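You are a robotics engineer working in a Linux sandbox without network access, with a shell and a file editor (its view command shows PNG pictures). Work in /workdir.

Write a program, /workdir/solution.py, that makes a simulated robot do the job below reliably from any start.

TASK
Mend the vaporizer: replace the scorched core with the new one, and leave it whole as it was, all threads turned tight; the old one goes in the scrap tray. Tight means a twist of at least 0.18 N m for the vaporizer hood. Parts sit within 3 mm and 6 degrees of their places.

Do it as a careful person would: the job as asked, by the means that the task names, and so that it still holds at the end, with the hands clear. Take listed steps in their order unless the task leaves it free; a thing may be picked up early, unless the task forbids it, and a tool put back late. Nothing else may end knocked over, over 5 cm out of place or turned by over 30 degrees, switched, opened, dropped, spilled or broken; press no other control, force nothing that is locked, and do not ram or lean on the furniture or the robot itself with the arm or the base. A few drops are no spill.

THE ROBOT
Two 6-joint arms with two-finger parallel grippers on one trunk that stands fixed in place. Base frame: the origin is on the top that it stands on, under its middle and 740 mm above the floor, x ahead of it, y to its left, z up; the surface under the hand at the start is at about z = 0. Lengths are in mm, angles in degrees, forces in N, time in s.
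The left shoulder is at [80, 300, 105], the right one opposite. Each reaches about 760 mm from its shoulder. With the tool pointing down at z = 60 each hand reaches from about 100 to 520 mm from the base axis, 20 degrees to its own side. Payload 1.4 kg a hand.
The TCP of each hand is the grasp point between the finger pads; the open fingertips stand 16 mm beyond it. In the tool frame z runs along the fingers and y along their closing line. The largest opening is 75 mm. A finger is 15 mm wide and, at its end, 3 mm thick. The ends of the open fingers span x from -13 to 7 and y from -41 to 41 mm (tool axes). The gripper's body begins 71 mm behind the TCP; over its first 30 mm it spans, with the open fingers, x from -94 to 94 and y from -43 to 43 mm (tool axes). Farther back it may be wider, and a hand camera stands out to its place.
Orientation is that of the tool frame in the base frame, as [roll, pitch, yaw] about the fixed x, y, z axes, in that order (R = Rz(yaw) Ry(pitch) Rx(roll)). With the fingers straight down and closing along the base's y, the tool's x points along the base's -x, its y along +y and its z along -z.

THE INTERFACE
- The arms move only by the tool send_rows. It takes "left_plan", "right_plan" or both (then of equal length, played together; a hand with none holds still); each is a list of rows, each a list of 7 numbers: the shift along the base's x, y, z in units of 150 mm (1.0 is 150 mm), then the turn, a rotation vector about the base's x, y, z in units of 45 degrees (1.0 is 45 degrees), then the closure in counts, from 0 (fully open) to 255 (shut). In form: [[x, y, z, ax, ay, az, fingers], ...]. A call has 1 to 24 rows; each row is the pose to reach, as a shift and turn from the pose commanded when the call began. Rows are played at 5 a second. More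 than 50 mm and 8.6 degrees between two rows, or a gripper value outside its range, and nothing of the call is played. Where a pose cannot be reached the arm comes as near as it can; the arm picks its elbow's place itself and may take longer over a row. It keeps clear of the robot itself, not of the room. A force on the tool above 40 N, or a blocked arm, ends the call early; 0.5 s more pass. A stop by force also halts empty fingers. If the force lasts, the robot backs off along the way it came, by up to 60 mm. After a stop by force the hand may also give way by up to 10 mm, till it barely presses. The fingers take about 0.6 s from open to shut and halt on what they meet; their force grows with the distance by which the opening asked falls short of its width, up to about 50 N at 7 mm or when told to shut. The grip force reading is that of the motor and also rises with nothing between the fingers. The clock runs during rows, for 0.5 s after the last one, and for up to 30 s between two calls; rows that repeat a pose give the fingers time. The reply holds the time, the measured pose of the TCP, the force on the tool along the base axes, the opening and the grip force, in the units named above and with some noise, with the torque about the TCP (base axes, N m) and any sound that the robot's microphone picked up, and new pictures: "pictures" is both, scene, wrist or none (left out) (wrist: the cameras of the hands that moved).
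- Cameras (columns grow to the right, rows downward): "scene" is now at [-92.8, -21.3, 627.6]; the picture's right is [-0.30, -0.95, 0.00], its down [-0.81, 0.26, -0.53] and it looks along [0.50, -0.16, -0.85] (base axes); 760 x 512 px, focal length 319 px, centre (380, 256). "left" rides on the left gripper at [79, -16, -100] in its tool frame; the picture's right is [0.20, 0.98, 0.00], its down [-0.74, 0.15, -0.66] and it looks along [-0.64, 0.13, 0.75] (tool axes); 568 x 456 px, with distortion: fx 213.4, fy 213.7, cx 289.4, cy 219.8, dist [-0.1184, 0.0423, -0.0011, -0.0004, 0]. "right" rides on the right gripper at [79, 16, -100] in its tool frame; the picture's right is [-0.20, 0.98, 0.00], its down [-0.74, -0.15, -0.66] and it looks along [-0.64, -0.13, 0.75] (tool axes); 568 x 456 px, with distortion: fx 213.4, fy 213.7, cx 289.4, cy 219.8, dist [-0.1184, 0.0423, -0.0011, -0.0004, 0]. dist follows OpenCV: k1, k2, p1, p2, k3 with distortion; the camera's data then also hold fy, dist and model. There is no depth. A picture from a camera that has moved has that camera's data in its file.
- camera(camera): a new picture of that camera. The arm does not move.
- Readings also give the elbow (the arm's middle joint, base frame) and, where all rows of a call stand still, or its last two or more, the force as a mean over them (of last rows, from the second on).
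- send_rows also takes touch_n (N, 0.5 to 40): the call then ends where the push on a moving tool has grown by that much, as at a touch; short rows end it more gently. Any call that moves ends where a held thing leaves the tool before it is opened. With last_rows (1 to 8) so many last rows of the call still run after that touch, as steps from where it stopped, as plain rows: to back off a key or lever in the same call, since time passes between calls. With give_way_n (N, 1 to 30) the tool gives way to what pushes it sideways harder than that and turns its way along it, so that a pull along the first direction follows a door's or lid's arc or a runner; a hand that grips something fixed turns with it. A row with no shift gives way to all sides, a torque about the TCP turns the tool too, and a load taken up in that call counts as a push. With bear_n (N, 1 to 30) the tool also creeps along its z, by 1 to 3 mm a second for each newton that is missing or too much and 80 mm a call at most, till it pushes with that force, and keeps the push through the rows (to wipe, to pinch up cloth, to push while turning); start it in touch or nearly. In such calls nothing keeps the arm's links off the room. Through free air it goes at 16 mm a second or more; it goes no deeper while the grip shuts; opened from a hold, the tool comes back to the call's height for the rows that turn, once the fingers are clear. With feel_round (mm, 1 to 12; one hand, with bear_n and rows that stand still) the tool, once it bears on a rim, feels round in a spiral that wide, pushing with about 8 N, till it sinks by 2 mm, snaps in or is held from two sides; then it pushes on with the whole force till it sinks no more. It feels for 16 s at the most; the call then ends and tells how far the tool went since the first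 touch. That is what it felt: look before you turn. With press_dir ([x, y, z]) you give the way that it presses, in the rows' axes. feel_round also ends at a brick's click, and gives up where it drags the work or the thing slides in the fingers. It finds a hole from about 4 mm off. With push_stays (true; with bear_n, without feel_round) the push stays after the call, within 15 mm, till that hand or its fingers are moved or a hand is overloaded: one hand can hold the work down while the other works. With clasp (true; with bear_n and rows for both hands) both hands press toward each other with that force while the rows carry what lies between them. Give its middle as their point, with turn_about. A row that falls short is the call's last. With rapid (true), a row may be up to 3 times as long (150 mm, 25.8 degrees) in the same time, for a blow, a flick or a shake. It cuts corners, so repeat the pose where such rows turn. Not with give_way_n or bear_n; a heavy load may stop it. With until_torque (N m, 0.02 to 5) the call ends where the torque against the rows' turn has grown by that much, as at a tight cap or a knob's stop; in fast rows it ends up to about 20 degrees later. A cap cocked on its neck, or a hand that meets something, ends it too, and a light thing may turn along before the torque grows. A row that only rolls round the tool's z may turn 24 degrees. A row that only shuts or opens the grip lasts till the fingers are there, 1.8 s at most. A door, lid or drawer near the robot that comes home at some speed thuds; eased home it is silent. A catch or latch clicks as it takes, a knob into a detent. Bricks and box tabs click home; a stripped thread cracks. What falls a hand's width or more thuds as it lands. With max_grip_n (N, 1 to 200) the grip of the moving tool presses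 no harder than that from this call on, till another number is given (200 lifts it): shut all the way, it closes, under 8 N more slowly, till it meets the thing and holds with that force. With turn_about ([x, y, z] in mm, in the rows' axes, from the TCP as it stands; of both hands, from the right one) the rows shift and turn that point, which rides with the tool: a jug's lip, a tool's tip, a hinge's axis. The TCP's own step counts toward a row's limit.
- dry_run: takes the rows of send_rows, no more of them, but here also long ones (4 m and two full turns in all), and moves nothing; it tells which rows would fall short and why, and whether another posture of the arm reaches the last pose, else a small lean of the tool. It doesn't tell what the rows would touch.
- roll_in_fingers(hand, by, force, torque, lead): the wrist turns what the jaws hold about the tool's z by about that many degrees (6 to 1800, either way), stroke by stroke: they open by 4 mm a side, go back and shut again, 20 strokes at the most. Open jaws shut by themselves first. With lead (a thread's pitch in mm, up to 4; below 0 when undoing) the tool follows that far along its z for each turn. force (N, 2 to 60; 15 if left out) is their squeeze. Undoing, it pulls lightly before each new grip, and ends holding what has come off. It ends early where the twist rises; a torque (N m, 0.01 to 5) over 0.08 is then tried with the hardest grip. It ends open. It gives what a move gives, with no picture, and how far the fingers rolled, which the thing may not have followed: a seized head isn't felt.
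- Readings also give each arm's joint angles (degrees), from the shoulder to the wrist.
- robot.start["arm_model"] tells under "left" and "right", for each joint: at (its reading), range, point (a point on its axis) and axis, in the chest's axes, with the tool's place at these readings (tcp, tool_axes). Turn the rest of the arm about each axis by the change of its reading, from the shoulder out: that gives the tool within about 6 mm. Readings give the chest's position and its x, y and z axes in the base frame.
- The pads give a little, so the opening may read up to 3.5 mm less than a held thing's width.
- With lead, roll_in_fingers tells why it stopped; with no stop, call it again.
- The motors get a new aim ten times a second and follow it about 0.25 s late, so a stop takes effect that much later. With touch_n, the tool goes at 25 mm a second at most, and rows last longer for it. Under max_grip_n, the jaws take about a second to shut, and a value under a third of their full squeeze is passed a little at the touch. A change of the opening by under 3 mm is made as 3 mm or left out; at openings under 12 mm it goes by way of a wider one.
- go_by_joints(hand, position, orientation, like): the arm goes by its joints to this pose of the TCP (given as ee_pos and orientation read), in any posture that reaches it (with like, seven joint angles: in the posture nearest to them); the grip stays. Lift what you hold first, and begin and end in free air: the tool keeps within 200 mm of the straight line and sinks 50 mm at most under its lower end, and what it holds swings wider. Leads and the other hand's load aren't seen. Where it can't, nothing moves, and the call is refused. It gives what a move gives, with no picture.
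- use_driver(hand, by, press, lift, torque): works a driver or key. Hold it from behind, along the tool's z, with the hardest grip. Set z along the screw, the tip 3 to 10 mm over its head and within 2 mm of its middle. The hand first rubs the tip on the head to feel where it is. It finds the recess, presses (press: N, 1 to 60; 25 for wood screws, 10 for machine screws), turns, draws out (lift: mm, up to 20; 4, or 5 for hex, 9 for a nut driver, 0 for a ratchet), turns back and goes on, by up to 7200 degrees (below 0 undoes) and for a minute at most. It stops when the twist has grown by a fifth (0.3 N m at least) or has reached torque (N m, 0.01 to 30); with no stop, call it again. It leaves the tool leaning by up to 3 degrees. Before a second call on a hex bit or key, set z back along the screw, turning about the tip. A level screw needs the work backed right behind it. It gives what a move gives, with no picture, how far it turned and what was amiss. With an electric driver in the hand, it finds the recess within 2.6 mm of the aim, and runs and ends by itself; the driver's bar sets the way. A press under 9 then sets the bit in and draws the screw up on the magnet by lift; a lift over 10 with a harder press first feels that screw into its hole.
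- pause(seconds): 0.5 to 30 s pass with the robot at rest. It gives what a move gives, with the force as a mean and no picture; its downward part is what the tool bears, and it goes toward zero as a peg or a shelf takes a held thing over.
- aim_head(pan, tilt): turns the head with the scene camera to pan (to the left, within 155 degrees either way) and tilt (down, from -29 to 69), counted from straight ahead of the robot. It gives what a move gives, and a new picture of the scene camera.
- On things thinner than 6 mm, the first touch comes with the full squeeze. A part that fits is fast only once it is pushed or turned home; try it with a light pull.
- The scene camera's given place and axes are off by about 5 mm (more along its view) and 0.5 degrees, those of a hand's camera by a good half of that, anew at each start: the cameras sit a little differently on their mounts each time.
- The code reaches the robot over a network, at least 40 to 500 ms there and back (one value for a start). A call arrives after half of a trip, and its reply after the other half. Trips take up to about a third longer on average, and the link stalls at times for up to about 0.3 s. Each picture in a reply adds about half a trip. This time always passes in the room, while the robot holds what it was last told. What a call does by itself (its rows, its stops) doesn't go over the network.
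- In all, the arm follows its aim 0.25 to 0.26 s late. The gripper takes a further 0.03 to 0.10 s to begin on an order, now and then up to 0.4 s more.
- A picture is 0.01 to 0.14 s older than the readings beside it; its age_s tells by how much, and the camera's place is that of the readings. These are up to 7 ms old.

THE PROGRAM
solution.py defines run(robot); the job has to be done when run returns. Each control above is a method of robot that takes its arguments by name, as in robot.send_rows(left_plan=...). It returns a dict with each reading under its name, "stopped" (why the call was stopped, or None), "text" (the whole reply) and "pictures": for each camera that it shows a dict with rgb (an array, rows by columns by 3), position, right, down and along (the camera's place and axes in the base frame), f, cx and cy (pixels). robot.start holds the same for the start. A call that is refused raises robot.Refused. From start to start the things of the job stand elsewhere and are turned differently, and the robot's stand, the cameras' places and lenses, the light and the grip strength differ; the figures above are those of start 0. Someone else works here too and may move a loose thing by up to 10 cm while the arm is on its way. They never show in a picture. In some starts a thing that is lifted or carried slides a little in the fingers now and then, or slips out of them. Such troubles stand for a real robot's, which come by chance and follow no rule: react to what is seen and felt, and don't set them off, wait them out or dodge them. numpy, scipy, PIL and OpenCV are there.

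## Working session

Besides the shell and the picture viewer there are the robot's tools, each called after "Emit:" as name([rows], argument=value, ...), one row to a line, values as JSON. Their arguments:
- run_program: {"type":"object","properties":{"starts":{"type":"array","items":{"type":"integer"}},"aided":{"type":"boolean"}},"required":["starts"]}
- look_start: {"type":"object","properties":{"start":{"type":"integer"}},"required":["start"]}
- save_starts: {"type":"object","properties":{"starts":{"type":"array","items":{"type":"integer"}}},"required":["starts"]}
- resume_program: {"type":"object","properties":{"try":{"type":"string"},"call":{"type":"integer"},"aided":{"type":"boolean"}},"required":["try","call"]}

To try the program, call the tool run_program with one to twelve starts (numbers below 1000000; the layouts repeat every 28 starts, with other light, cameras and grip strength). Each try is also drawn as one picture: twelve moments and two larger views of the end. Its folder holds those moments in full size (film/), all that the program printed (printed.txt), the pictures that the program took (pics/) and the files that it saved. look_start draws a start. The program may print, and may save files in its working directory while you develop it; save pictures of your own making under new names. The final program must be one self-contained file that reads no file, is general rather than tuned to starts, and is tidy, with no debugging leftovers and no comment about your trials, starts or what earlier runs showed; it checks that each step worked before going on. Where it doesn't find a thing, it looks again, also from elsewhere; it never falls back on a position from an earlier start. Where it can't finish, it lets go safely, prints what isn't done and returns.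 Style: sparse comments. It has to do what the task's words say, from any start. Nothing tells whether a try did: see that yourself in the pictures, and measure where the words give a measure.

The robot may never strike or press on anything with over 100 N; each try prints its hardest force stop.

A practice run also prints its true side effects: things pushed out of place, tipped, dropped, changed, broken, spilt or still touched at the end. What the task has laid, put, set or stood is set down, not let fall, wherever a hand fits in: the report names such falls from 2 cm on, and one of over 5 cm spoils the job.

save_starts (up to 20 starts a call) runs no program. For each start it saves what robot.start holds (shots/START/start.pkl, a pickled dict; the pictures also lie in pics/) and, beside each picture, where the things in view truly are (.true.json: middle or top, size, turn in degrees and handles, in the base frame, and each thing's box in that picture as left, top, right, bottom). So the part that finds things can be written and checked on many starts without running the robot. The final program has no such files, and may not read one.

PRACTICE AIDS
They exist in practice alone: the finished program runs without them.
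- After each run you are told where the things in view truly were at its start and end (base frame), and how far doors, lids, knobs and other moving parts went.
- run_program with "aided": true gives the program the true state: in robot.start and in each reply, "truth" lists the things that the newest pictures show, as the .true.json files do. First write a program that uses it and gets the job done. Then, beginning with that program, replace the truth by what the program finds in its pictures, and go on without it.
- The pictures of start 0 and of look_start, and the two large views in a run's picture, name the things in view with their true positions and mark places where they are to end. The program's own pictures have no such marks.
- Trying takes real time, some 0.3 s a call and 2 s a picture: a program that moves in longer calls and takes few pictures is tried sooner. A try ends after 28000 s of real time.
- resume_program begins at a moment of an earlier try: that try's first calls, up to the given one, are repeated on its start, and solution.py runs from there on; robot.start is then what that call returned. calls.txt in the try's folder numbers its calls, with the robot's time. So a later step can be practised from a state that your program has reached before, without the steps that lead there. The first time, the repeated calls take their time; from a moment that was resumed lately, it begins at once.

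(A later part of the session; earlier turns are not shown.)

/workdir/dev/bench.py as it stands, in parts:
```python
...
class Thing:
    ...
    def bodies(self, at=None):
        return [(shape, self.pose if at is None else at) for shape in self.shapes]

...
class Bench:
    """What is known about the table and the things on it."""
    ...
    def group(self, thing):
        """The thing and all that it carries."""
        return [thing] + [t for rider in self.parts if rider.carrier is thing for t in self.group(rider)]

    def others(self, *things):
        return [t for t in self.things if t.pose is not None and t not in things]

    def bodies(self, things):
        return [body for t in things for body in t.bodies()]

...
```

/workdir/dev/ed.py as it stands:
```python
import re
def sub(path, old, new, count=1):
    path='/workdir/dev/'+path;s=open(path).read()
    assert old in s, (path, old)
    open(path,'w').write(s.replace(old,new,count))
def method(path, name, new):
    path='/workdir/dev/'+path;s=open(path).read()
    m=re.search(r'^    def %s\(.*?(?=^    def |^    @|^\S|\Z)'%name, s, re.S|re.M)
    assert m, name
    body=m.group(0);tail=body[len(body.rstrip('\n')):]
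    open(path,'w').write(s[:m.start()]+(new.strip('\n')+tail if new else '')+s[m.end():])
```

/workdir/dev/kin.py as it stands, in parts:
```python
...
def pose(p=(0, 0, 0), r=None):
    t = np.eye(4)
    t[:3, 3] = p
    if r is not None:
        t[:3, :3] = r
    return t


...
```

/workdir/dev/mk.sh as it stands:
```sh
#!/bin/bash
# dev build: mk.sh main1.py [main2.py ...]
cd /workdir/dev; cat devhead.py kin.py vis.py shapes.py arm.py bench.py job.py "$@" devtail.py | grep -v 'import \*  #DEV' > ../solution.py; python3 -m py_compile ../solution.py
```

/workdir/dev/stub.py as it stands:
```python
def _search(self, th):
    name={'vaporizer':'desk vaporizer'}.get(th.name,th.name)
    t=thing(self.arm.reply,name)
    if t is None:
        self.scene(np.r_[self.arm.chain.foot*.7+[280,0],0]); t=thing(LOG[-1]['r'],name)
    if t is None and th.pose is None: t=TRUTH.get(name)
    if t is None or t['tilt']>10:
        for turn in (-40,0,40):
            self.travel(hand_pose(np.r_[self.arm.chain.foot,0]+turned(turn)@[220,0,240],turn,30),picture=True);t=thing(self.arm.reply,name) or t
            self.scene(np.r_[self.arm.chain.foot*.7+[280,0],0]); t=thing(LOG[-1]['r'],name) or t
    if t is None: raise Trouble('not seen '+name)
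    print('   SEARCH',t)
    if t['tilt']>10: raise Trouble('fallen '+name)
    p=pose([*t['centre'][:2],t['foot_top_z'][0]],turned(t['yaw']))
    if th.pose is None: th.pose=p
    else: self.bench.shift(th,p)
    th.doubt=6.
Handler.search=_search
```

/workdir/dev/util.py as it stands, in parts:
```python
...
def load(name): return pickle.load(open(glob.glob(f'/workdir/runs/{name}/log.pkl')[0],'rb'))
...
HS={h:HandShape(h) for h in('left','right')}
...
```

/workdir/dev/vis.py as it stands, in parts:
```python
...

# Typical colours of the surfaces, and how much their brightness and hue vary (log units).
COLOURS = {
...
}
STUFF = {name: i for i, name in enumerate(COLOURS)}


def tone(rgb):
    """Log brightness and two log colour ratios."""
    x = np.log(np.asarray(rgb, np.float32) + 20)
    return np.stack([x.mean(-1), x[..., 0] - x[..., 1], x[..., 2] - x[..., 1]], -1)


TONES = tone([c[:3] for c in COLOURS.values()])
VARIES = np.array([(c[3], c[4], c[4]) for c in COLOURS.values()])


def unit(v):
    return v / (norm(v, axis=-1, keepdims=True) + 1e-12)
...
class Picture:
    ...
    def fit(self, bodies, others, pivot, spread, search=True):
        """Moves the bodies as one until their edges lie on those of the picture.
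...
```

```bash
cd /workdir/dev; python3 - <<'EOF'
from ed import *
s=open('vis.py').read()
a=s.index("# Typical colours");b=s.index("STUFF = ")
s=s[:a]+'''# The usual tone of each surface, and how much it varies.
COLOURS = {
    'table': ((5., -.15, -.13), (.35, .09, .09)), 'wood': ((4.3, .35, -.45), (.5, .1, .18)),
    'plate': ((5., .01, -.07), (.6, .09, .09)), 'teal': ((4.15, -1.35, -.08), (.6, .25, .09)),
    'black': ((3.9, -.06, -.04), (.5, .1, .1)), 'ceramic': ((5.33, -.01, -.06), (.35, .09, .09)),
    'steel': ((4.75, -.03, -.07), (.7, .1, .09)), 'red': ((4.54, .73, -.92), (.4, .09, .2)),
    'gold': ((4.47, .19, -1.1), (.6, .09, .3)), 'scorch': ((4.16, .33, -.55), (.6, .09, .16)),
    'tray': ((4.4, 1.05, -.22), (.4, .2, .12)), 'hand': ((4.2, -.05, -.03), (.4, .09, .09)),
    'blind': ((4.2, -.05, -.03), (.6, .09, .09)), 'room': ((5.1, -.06, -.06), (.3, .3, .3)),
}
'''+s[b:]
s=s.replace('''TONES = tone([c[:3] for c in COLOURS.values()])
VARIES = np.array([(c[3], c[4], c[4]) for c in COLOURS.values()])


''','').replace("enumerate(COLOURS)}\n","enumerate(COLOURS)}\nTONES, VARIES = np.array(list(COLOURS.values())).transpose(1, 0, 2)\n")
open('vis.py','w').write(s)
EOF
cat > refit.py <<'EOF'
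# refit.py RUN... : re-run the stored fits with the present vision code
from util import *
from bench import *
def fits_of(run):
    s,L=load(run);F=pickle.load(open(f'/workdir/runs/{run}/fits.pkl','rb'))
    for f in F:
        l=L[f['call']-1]
        if l['h']=='scene' or l['h'] not in l['r']['pictures']: continue
        b=Bench();by={t.name:t for t in b.things}
        for n,p in f['things'].items(): by[n].pose=p
        b.cap.carrier=b.chamber;b.mouth.carrier=b.hood
        p=Picture(l['r']['pictures'][l['h']]);p.pose=f['cam'];p.hand=HS[l['h']].bodies(f['hand'],l['r'][l['h']+'_width'])
        yield f,l,b,by[f['name']],p
if __name__=='__main__':
    D={}
    for run in sys.argv[1:]:
        for f,l,b,th,p in fits_of(run):
            if f['found']<.2: continue
            S=np.diag([1,l['r'][l['h']+'_width']/37 if l['held']=='seal ring' and l['r'][l['h']+'_width']>15 else 1,1,1])
            m,fo,_=p.fit(th.bodies(th.pose@S)+b.bodies(b.group(th)[1:]),p.hand+b.bodies(b.others(*b.group(th))),th.centre,[2.5,2.5,2.5,2,2,0])
            D.setdefault((th.name,bool(l['held'])),[]).append((f['found'],fo))
    for k,v in D.items(): v=np.array(v);print(k,len(v),'was',v[:,0].mean().round(2),v[:,0].min().round(2),'now',v[:,1].mean().round(2),v[:,1].min().round(2))
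EOF
python3 refit.py 016_start{0,1,4,5}; ./mk.sh stub.py
```

```text
('vaporizer hood', False) 44 was 0.65 0.57 now 0.71 0.65
('vaporizer hood', True) 8 was 0.59 0.56 now 0.66 0.61
('herb chamber', False) 8 was 0.74 0.63 now 0.78 0.68
('herb chamber', True) 8 was 0.84 0.72 now 0.9 0.83
('seal ring', False) 9 was 0.89 0.83 now 0.83 0.04
('seal ring', True) 7 was 0.5 0.25 now 0.79 0.41
('scorched core', False) 4 was 0.8 0.6 now 0.84 0.7
('scorched core', True) 4 was 0.75 0.57 now 0.79 0.69
('new core', False) 4 was 0.92 0.85 now 0.79 0.41
('new core', True) 6 was 0.82 0.62 now 0.85 0.65
```

Emit:
run_program(starts=[2,6,7,9,10,11,12,13,14,16,18,27], aided=true)

```text
start 2: the program ran to its end; ended at 173 s after 55 calls; force stops 0; side effects: none; picture: runs/024_start2/film.png
truly, at the start (base frame, mm): desk vaporizer middle [403.0, 181.0, 38.0], turned -105.0 degrees; new core middle [259.0, 128.0, 20.0], turned -161.0 degrees; mouthpiece middle [403.0, 181.0, 173.0], turned -105.0 degrees; vaporizer hood middle [403.0, 181.0, 110.0], turned -105.0 degrees; scrap tray inside top [348.0, -134.0, 4.0], turned -134.0 degrees; scrap tray middle [348.0, -134.0, 11.0], turned -134.0 degrees; leaflet middle [614.0, 415.0, 133.0], turned -86.0 degrees; vape box middle [670.0, -340.0, 11.0], turned -56.0 degrees; tissue box middle [670.0, -130.0, 63.0], turned -71.0 degrees
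truly, at the end (base frame, mm): desk vaporizer middle [400.0, 183.0, 38.0], turned -105.0 degrees; new core middle [259.0, 128.0, 20.0], turned -161.0 degrees; screen cap middle [400.0, 183.0, 133.0], turned -96.0 degrees; mouthpiece middle [38.0, 464.0, 11.0], turned -120.0 degrees; vaporizer hood middle [400.0, 183.0, 118.0], turned -82.0 degrees; scrap tray inside top [348.0, -134.0, 4.0], turned -134.0 degrees; scrap tray middle [348.0, -134.0, 11.0], turned -134.0 degrees; vape box middle [670.0, -340.0, 11.0], turned -56.0 degrees; leaflet middle [614.0, 415.0, 133.0], turned -86.0 degrees; tissue box middle [670.0, -130.0, 63.0], turned -71.0 degrees
cpu 4 MOVED desk vaporizer [403.0, 181.0, 38.0] [400.0, 183.0, 70.0] -105.0 -105.0 | MISHAP the vaporizer is not where it was | MOVED desk vaporizer [400.0, 183.0, 70.0] [400.0, 183.0, 38.0] -105.0 -105.0 | MISHAP the vaporizer is not where it was | <run_path>.Trouble: there is no room to turn the hood

start 6: the program ran to its end; ended at 253 s after 85 calls; force stops 0; side effects: none; picture: runs/024_start6/film.png
truly, at the start (base frame, mm): desk vaporizer middle [243.0, -171.0, 38.0], turned -132.0 degrees; mouthpiece middle [243.0, -171.0, 173.0], turned -132.0 degrees; vaporizer hood middle [243.0, -171.0, 110.0], turned -132.0 degrees; scrap tray inside top [464.0, -513.0, 4.0], turned -116.0 degrees; leaflet middle [495.0, 186.0, 133.0], turned -75.0 degrees; scrap tray middle [464.0, -513.0, 11.0], turned -116.0 degrees; tissue box middle [670.0, -430.0, 63.0], turned -71.0 degrees
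truly, at the end (base frame, mm): desk vaporizer middle [243.0, -172.0, 38.0], turned -131.0 degrees; new core middle [202.0, -405.0, 20.0], turned 159.0 degrees; seal ring middle [244.0, -177.0, 103.0], turned -129.0 degrees; herb chamber middle [160.0, -42.0, 17.0], turned -156.0 degrees; screen cap middle [160.0, -42.0, 36.0], turned -155.0 degrees; mouthpiece middle [364.0, -275.0, 111.0], turned -127.0 degrees; vaporizer hood middle [363.0, -275.0, 48.0], turned -128.0 degrees; scorched core middle [242.0, -173.0, 85.0], turned -128.0 degrees; scrap tray inside top [464.0, -513.0, 4.0], turned -116.0 degrees; leaflet middle [495.0, 186.0, 133.0], turned -75.0 degrees
cpu 15 MISHAP the seal ring is not in the fingers | <run_path>.Trouble: fallen seal ring

start 7: the program ran to its end; ended at 435 s after 147 calls; force stops 0; side effects: vape hood is still touched; picture: runs/024_start7/film.png
truly, at the start (base frame, mm): desk vaporizer middle [305.0, -177.0, 38.0], turned 9.0 degrees; new core middle [468.0, -396.0, 20.0], turned 54.0 degrees; mouthpiece middle [305.0, -177.0, 173.0], turned 9.0 degrees; vaporizer hood middle [305.0, -177.0, 110.0], turned 9.0 degrees; scrap tray inside top [541.0, -284.0, 4.0], turned 132.0 degrees; scrap tray middle [541.0, -284.0, 11.0], turned 132.0 degrees; leaflet middle [457.0, 68.0, 133.0], turned -49.0 degrees; tissue box middle [778.0, -184.0, 63.0], turned -26.0 degrees
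truly, at the end (base frame, mm): desk vaporizer middle [305.0, -177.0, 38.0], turned 9.0 degrees; mouthpiece middle [306.0, -177.0, 182.0], turned 31.0 degrees; vaporizer hood middle [305.0, -177.0, 119.0], turned 35.0 degrees; scorched core middle [539.0, -281.0, 24.0], turned -14.0 degrees; scrap tray inside top [541.0, -284.0, 4.0], turned 132.0 degrees; leaflet middle [457.0, 68.0, 133.0], turned -49.0 degrees; scrap tray middle [541.0, -284.0, 11.0], turned 132.0 degrees
cpu 20 <run_path>.Trouble: there is no room to turn the hood

start 9: the program ran to its end; ended at 210 s after 66 calls; force stops 0; side effects: none; picture: runs/024_start9/film.png
truly, at the start (base frame, mm): desk vaporizer middle [305.0, -175.0, 38.0], turned -148.0 degrees; new core middle [394.0, -336.0, 20.0], turned -81.0 degrees; mouthpiece middle [305.0, -175.0, 173.0], turned -148.0 degrees; vaporizer hood middle [305.0, -175.0, 110.0], turned -148.0 degrees; scrap tray inside top [341.0, -503.0, 4.0], turned 113.0 degrees; scrap tray middle [341.0, -503.0, 11.0], turned 113.0 degrees; leaflet middle [605.0, -122.0, 133.0], turned -84.0 degrees; tissue box middle [670.0, -530.0, 63.0], turned -71.0 degrees
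truly, at the end (base frame, mm): desk vaporizer middle [305.0, -175.0, 38.0], turned -148.0 degrees; new core middle [394.0, -336.0, 20.0], turned -81.0 degrees; seal ring middle [305.0, -176.0, 92.0], turned -151.0 degrees; herb chamber middle [271.0, -346.0, 17.0], turned 150.0 degrees; screen cap middle [271.0, -346.0, 36.0], turned 151.0 degrees; mouthpiece middle [214.0, -44.0, 111.0], turned -90.0 degrees; vaporizer hood middle [214.0, -45.0, 48.0], turned -90.0 degrees; scorched core middle [305.0, -176.0, 85.0], turned -149.0 degrees; scrap tray inside top [341.0, -503.0, 4.0], turned 113.0 degrees; leaflet middle [605.0, -122.0, 133.0], turned -84.0 degrees; scrap tray middle [341.0, -503.0, 11.0], turned 113.0 degrees
cpu 8 <run_path>.Trouble: the seal ring cannot be taken from where it is

start 10: the program ran to its end; ended at 283 s after 103 calls; force stops 0; side effects: none; picture: runs/024_start10/film.png
truly, at the start (base frame, mm): desk vaporizer middle [217.0, 198.0, 38.0], turned -86.0 degrees; new core middle [404.0, -52.0, 20.0], turned 82.0 degrees; mouthpiece middle [217.0, 198.0, 173.0], turned -86.0 degrees; vaporizer hood middle [217.0, 198.0, 110.0], turned -86.0 degrees; scrap tray inside top [439.0, -228.0, 4.0], turned -87.0 degrees; scrap tray middle [439.0, -228.0, 11.0], turned -87.0 degrees; leaflet middle [599.0, 279.0, 133.0], turned -87.0 degrees; vape box middle [670.0, -340.0, 11.0], turned -56.0 degrees; tissue box middle [670.0, -130.0, 63.0], turned -71.0 degrees
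truly, at the end (base frame, mm): desk vaporizer middle [217.0, 198.0, 38.0], turned -86.0 degrees; new core middle [404.0, -52.0, 20.0], turned 82.0 degrees; seal ring middle [255.0, 162.0, 97.0], turned -103.0 degrees; herb chamber middle [371.0, 213.0, 17.0], turned -89.0 degrees; screen cap middle [370.0, 213.0, 36.0], turned -88.0 degrees; mouthpiece middle [224.0, 33.0, 111.0], turned -87.0 degrees; vaporizer hood middle [224.0, 33.0, 48.0], turned -87.0 degrees; scorched core middle [252.0, 164.0, 78.0], turned -84.0 degrees; scrap tray inside top [439.0, -228.0, 4.0], turned -87.0 degrees; scrap tray middle [439.0, -228.0, 11.0], turned -87.0 degrees; vape box middle [670.0, -340.0, 11.0], turned -56.0 degrees; tissue box middle [670.0, -130.0, 63.0], turned -71.0 degrees; leaflet middle [599.0, 279.0, 133.0], turned -87.0 degrees
cpu 14 MISHAP something is in the way under the seal ring | MISHAP something is in the way under the seal ring | MISHAP the seal ring is not in the fingers | <run_path>.Trouble: fallen seal ring

start 11: the program ran to its end; ended at 236 s after 85 calls; force stops 0; side effects: none; picture: runs/024_start11/film.png
truly, at the start (base frame, mm): desk vaporizer middle [293.0, -172.0, 38.0], turned -41.0 degrees; new core middle [274.0, -307.0, 20.0], turned -104.0 degrees; mouthpiece middle [293.0, -172.0, 173.0], turned -41.0 degrees; vaporizer hood middle [293.0, -172.0, 110.0], turned -41.0 degrees; scrap tray inside top [344.0, -490.0, 4.0], turned 53.0 degrees; scrap tray middle [344.0, -490.0, 11.0], turned 53.0 degrees; leaflet middle [590.0, 15.0, 133.0], turned -94.0 degrees; tissue box middle [670.0, -530.0, 63.0], turned -71.0 degrees
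truly, at the end (base frame, mm): desk vaporizer middle [293.0, -172.0, 38.0], turned -41.0 degrees; new core middle [274.0, -307.0, 20.0], turned -104.0 degrees; seal ring middle [293.0, -172.0, 102.0], turned -40.0 degrees; herb chamber middle [392.0, -294.0, 17.0], turned -88.0 degrees; screen cap middle [392.0, -294.0, 36.0], turned -88.0 degrees; mouthpiece middle [162.0, -69.0, 111.0], turned 18.0 degrees; vaporizer hood middle [162.0, -69.0, 48.0], turned 18.0 degrees; scorched core middle [293.0, -172.0, 85.0], turned -41.0 degrees; scrap tray inside top [344.0, -490.0, 4.0], turned 53.0 degrees; leaflet middle [590.0, 15.0, 133.0], turned -94.0 degrees; scrap tray middle [344.0, -490.0, 11.0], turned 53.0 degrees
cpu 13 MISHAP the seal ring is not in the fingers | <run_path>.Trouble: fallen seal ring

start 12: the program ran to its end; ended at 177 s after 50 calls; force stops 0; side effects: none; picture: runs/024_start12/film.png
truly, at the start (base frame, mm): desk vaporizer middle [283.0, -93.0, 38.0], turned -109.0 degrees; new core middle [184.0, -340.0, 20.0], turned -18.0 degrees; mouthpiece middle [283.0, -93.0, 173.0], turned -109.0 degrees; vaporizer hood middle [283.0, -93.0, 110.0], turned -109.0 degrees; scrap tray inside top [405.0, -281.0, 4.0], turned -85.0 degrees; scrap tray middle [405.0, -281.0, 11.0], turned -85.0 degrees; leaflet middle [537.0, 283.0, 133.0], turned -83.0 degrees; tissue box middle [670.0, -330.0, 63.0], turned -71.0 degrees; vape box middle [670.0, -540.0, 11.0], turned -56.0 degrees
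truly, at the end (base frame, mm): desk vaporizer middle [283.0, -93.0, 38.0], turned -109.0 degrees; new core middle [184.0, -340.0, 20.0], turned -18.0 degrees; mouthpiece middle [283.0, -93.0, 182.0], turned -84.0 degrees; vaporizer hood middle [283.0, -93.0, 119.0], turned -84.0 degrees; scrap tray inside top [405.0, -281.0, 4.0], turned -85.0 degrees; leaflet middle [537.0, 283.0, 133.0], turned -83.0 degrees; scrap tray middle [405.0, -281.0, 11.0], turned -85.0 degrees
cpu 4 MISHAP stopped in row 13 (right hand): the held thing left the tool; the commanded pose is now the m | <run_path>.Trouble: there is no room to turn the hood

start 13: the program ran to its end; ended at 365 s after 138 calls; force stops 0; side effects: vape hood is still touched; picture: runs/024_start13/film.png
truly, at the start (base frame, mm): desk vaporizer middle [317.0, -137.0, 38.0], turned -51.0 degrees; new core middle [268.0, -311.0, 20.0], turned -159.0 degrees; mouthpiece middle [317.0, -137.0, 173.0], turned -51.0 degrees; vaporizer hood middle [317.0, -137.0, 110.0], turned -51.0 degrees; scrap tray inside top [487.0, -389.0, 4.0], turned -97.0 degrees; scrap tray middle [487.0, -389.0, 11.0], turned -97.0 degrees; leaflet middle [519.0, 208.0, 133.0], turned -70.0 degrees; tissue box middle [670.0, -330.0, 63.0], turned -71.0 degrees; vape box middle [670.0, -540.0, 11.0], turned -56.0 degrees
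truly, at the end (base frame, mm): desk vaporizer middle [317.0, -137.0, 38.0], turned -51.0 degrees; mouthpiece middle [317.0, -137.0, 182.0], turned -4.0 degrees; vaporizer hood middle [317.0, -137.0, 119.0], turned -2.0 degrees; scorched core middle [474.0, -383.0, 24.0], turned -105.0 degrees; scrap tray inside top [487.0, -389.0, 4.0], turned -97.0 degrees; leaflet middle [519.0, 208.0, 133.0], turned -70.0 degrees; scrap tray middle [487.0, -389.0, 11.0], turned -97.0 degrees; tissue box middle [670.0, -330.0, 63.0], turned -71.0 degrees
cpu 17 <run_path>.Trouble: there is no room to turn the hood

start 14: the program ran to its end; ended at 393 s after 140 calls; force stops 0; side effects: vape hood is still touched; picture: runs/024_start14/film.png
truly, at the start (base frame, mm): desk vaporizer middle [246.0, -144.0, 38.0], turned -121.0 degrees; new core middle [453.0, -217.0, 20.0], turned -177.0 degrees; mouthpiece middle [246.0, -145.0, 173.0], turned -121.0 degrees; vaporizer hood middle [246.0, -144.0, 110.0], turned -121.0 degrees; scrap tray inside top [328.0, -433.0, 4.0], turned -153.0 degrees; scrap tray middle [328.0, -433.0, 11.0], turned -153.0 degrees; leaflet middle [554.0, 45.0, 133.0], turned -87.0 degrees; tissue box middle [670.0, -430.0, 63.0], turned -71.0 degrees
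truly, at the end (base frame, mm): desk vaporizer middle [246.0, -145.0, 38.0], turned -121.0 degrees; mouthpiece middle [246.0, -145.0, 182.0], turned -93.0 degrees; vaporizer hood middle [246.0, -145.0, 119.0], turned -92.0 degrees; scorched core middle [313.0, -423.0, 24.0], turned 171.0 degrees; scrap tray inside top [328.0, -433.0, 4.0], turned -153.0 degrees; leaflet middle [554.0, 45.0, 133.0], turned -87.0 degrees; scrap tray middle [328.0, -433.0, 11.0], turned -153.0 degrees
cpu 21 MISHAP the seal ring is not in the fingers | <run_path>.Trouble: there is no room to turn the hood

start 16: the program ran to its end; ended at 161 s after 53 calls; force stops 0; side effects: none; picture: runs/024_start16/film.png
truly, at the start (base frame, mm): desk vaporizer middle [202.0, 192.0, 38.0], turned -75.0 degrees; new core middle [347.0, 213.0, 20.0], turned 20.0 degrees; mouthpiece middle [202.0, 192.0, 173.0], turned -75.0 degrees; vaporizer hood middle [202.0, 192.0, 110.0], turned -75.0 degrees; scrap tray inside top [211.0, -86.0, 4.0], turned -4.0 degrees; vape box middle [570.0, -240.0, 11.0], turned -56.0 degrees; leaflet middle [471.0, 573.0, 133.0], turned -78.0 degrees; scrap tray middle [211.0, -86.0, 11.0], turned -4.0 degrees; tissue box middle [570.0, -30.0, 63.0], turned -71.0 degrees; flower tin middle [570.0, -590.0, 23.0], turned -125.0 degrees
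truly, at the end (base frame, mm): desk vaporizer middle [196.0, 198.0, 38.0], turned -76.0 degrees; new core middle [347.0, 213.0, 20.0], turned 20.0 degrees; screen cap middle [195.0, 198.0, 133.0], turned -80.0 degrees; mouthpiece middle [359.0, 115.0, 11.0], turned 83.0 degrees; vaporizer hood middle [196.0, 198.0, 118.0], turned -49.0 degrees; scrap tray inside top [211.0, -86.0, 4.0], turned -4.0 degrees; vape box middle [570.0, -240.0, 11.0], turned -56.0 degrees; scrap tray middle [211.0, -86.0, 11.0], turned -4.0 degrees; tissue box middle [570.0, -30.0, 63.0], turned -71.0 degrees; flower tin middle [570.0, -590.0, 23.0], turned -125.0 degrees
cpu 4 MOVED desk vaporizer [202.0, 192.0, 38.0] [194.0, 199.0, 82.0] -75.0 -76.0 | MISHAP the vaporizer is not where it was | MOVED desk vaporizer [194.0, 199.0, 82.0] [196.0, 198.0, 38.0] -76.0 -76.0 | MISHAP the vaporizer is not where it was | <run_path>.Trouble: there is no room to turn the hood

start 18: the program ran to its end; ended at 190 s after 65 calls; force stops 0; side effects: none; picture: runs/024_start18/film.png
truly, at the start (base frame, mm): desk vaporizer middle [358.0, 262.0, 38.0], turned -60.0 degrees; new core middle [408.0, 120.0, 20.0], turned 125.0 degrees; mouthpiece middle [358.0, 262.0, 173.0], turned -60.0 degrees; vaporizer hood middle [358.0, 262.0, 110.0], turned -60.0 degrees; scrap tray inside top [441.0, -81.0, 4.0], turned -106.0 degrees; scrap tray middle [441.0, -81.0, 11.0], turned -106.0 degrees; vape box middle [670.0, -240.0, 11.0], turned -56.0 degrees; leaflet middle [587.0, 554.0, 133.0], turned -94.0 degrees; tissue box middle [670.0, -30.0, 63.0], turned -71.0 degrees; flower tin middle [670.0, -590.0, 23.0], turned -125.0 degrees
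truly, at the end (base frame, mm): desk vaporizer middle [358.0, 262.0, 38.0], turned -60.0 degrees; new core middle [408.0, 120.0, 20.0], turned 125.0 degrees; seal ring middle [356.0, 262.0, 92.0], turned -61.0 degrees; herb chamber middle [243.0, 156.0, 17.0], turned -93.0 degrees; screen cap middle [242.0, 156.0, 36.0], turned -92.0 degrees; mouthpiece middle [295.0, 421.0, 111.0], turned 0.0 degrees; vaporizer hood middle [295.0, 420.0, 48.0], turned -1.0 degrees; scorched core middle [357.0, 262.0, 85.0], turned -61.0 degrees; scrap tray inside top [441.0, -81.0, 4.0], turned -106.0 degrees; scrap tray middle [441.0, -81.0, 11.0], turned -106.0 degrees; vape box middle [670.0, -240.0, 11.0], turned -56.0 degrees; leaflet middle [587.0, 554.0, 133.0], turned -94.0 degrees; tissue box middle [670.0, -30.0, 63.0], turned -71.0 degrees
cpu 8 <run_path>.Trouble: the seal ring cannot be taken from where it is

start 27: the program ran to its end; ended at 337 s after 95 calls; force stops 0; side effects: vape seal on the floor; picture: runs/024_start27/film.png
truly, at the start (base frame, mm): desk vaporizer middle [316.0, 325.0, 38.0], turned -75.0 degrees; new core middle [349.0, 149.0, 20.0], turned 169.0 degrees; mouthpiece middle [317.0, 324.0, 173.0], turned -79.0 degrees; vaporizer hood middle [316.0, 325.0, 110.0], turned -75.0 degrees; scrap tray inside top [385.0, -134.0, 4.0], turned -66.0 degrees; scrap tray middle [385.0, -134.0, 11.0], turned -66.0 degrees; leaflet middle [553.0, 492.0, 133.0], turned -89.0 degrees; vape box middle [670.0, -240.0, 11.0], turned -56.0 degrees; tissue box middle [670.0, -30.0, 63.0], turned -71.0 degrees; flower tin middle [670.0, -590.0, 23.0], turned -125.0 degrees
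truly, at the end (base frame, mm): desk vaporizer middle [316.0, 324.0, 38.0], turned -75.0 degrees; new core middle [349.0, 149.0, 20.0], turned 169.0 degrees; herb chamber middle [239.0, 156.0, 17.0], turned -161.0 degrees; screen cap middle [238.0, 156.0, 36.0], turned -159.0 degrees; mouthpiece middle [266.0, 483.0, 111.0], turned -17.0 degrees; vaporizer hood middle [266.0, 483.0, 48.0], turned -11.0 degrees; scorched core middle [165.0, 111.0, 18.0], turned 4.0 degrees; scrap tray inside top [385.0, -134.0, 4.0], turned -66.0 degrees; scrap tray middle [385.0, -134.0, 11.0], turned -66.0 degrees; vape box middle [670.0, -240.0, 11.0], turned -56.0 degrees; leaflet middle [553.0, 492.0, 133.0], turned -89.0 degrees; tissue box middle [670.0, -30.0, 63.0], turned -71.0 degrees; flower tin middle [670.0, -590.0, 23.0], turned -125.0 degrees
cpu 28 MISHAP something is in the way under the seal ring | MISHAP the fingers missed the seal ring | <run_path>.Trouble: fallen seal ring
```

```bash
cd /workdir; ls dev runs | head -120; wc -l dev/*.py
```

```text
dev:
arm.py
bench.py
bundle.py
crop.py
devhead.py
devtail.py
ed.py
fake.py
job.py
kin.py
mk.sh
old
refit.py
shapes.py
show.sh
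stub.py
util.py
vis.py
x1.py
x10.py
x2.py
x3.py
x4.py
x5.py
x6.py
x7.py
x8.py
x9.py
xarm.py
xlib.py

runs:
003_start0
004_start0
004_start20
004_start8
005_start0
006_start8
007_start8
008_start8
009_start8
010_start0
010_start20
010_start8
011_start0
011_start8
012_start8
013_start8
014_start8
015_start10
015_start16
015_start2
016_start0
016_start1
016_start3
016_start4
016_start5
016_start8
017_start0
018_start0
019_start0
020_start0
021_start0
022_start0
023_start0
024_start10
024_start11
024_start12
024_start13
024_start14
024_start16
024_start18
024_start2
024_start27
024_start6
024_start7
024_start9
  177 dev/arm.py
  150 dev/bench.py
   44 dev/bundle.py
   10 dev/crop.py
   42 dev/devhead.py
    9 dev/devtail.py
   11 dev/ed.py
   16 dev/fake.py
  458 dev/job.py
  123 dev/kin.py
   22 dev/refit.py
   55 dev/shapes.py
   18 dev/stub.py
   36 dev/util.py
  291 dev/vis.py
   26 dev/x1.py
   26 dev/x10.py
   10 dev/x2.py
   45 dev/x3.py
   41 dev/x4.py
   35 dev/x5.py
   24 dev/x6.py
    6 dev/x7.py
   27 dev/x8.py
   20 dev/x9.py
   45 dev/xarm.py
    6 dev/xlib.py
 1773 total
```

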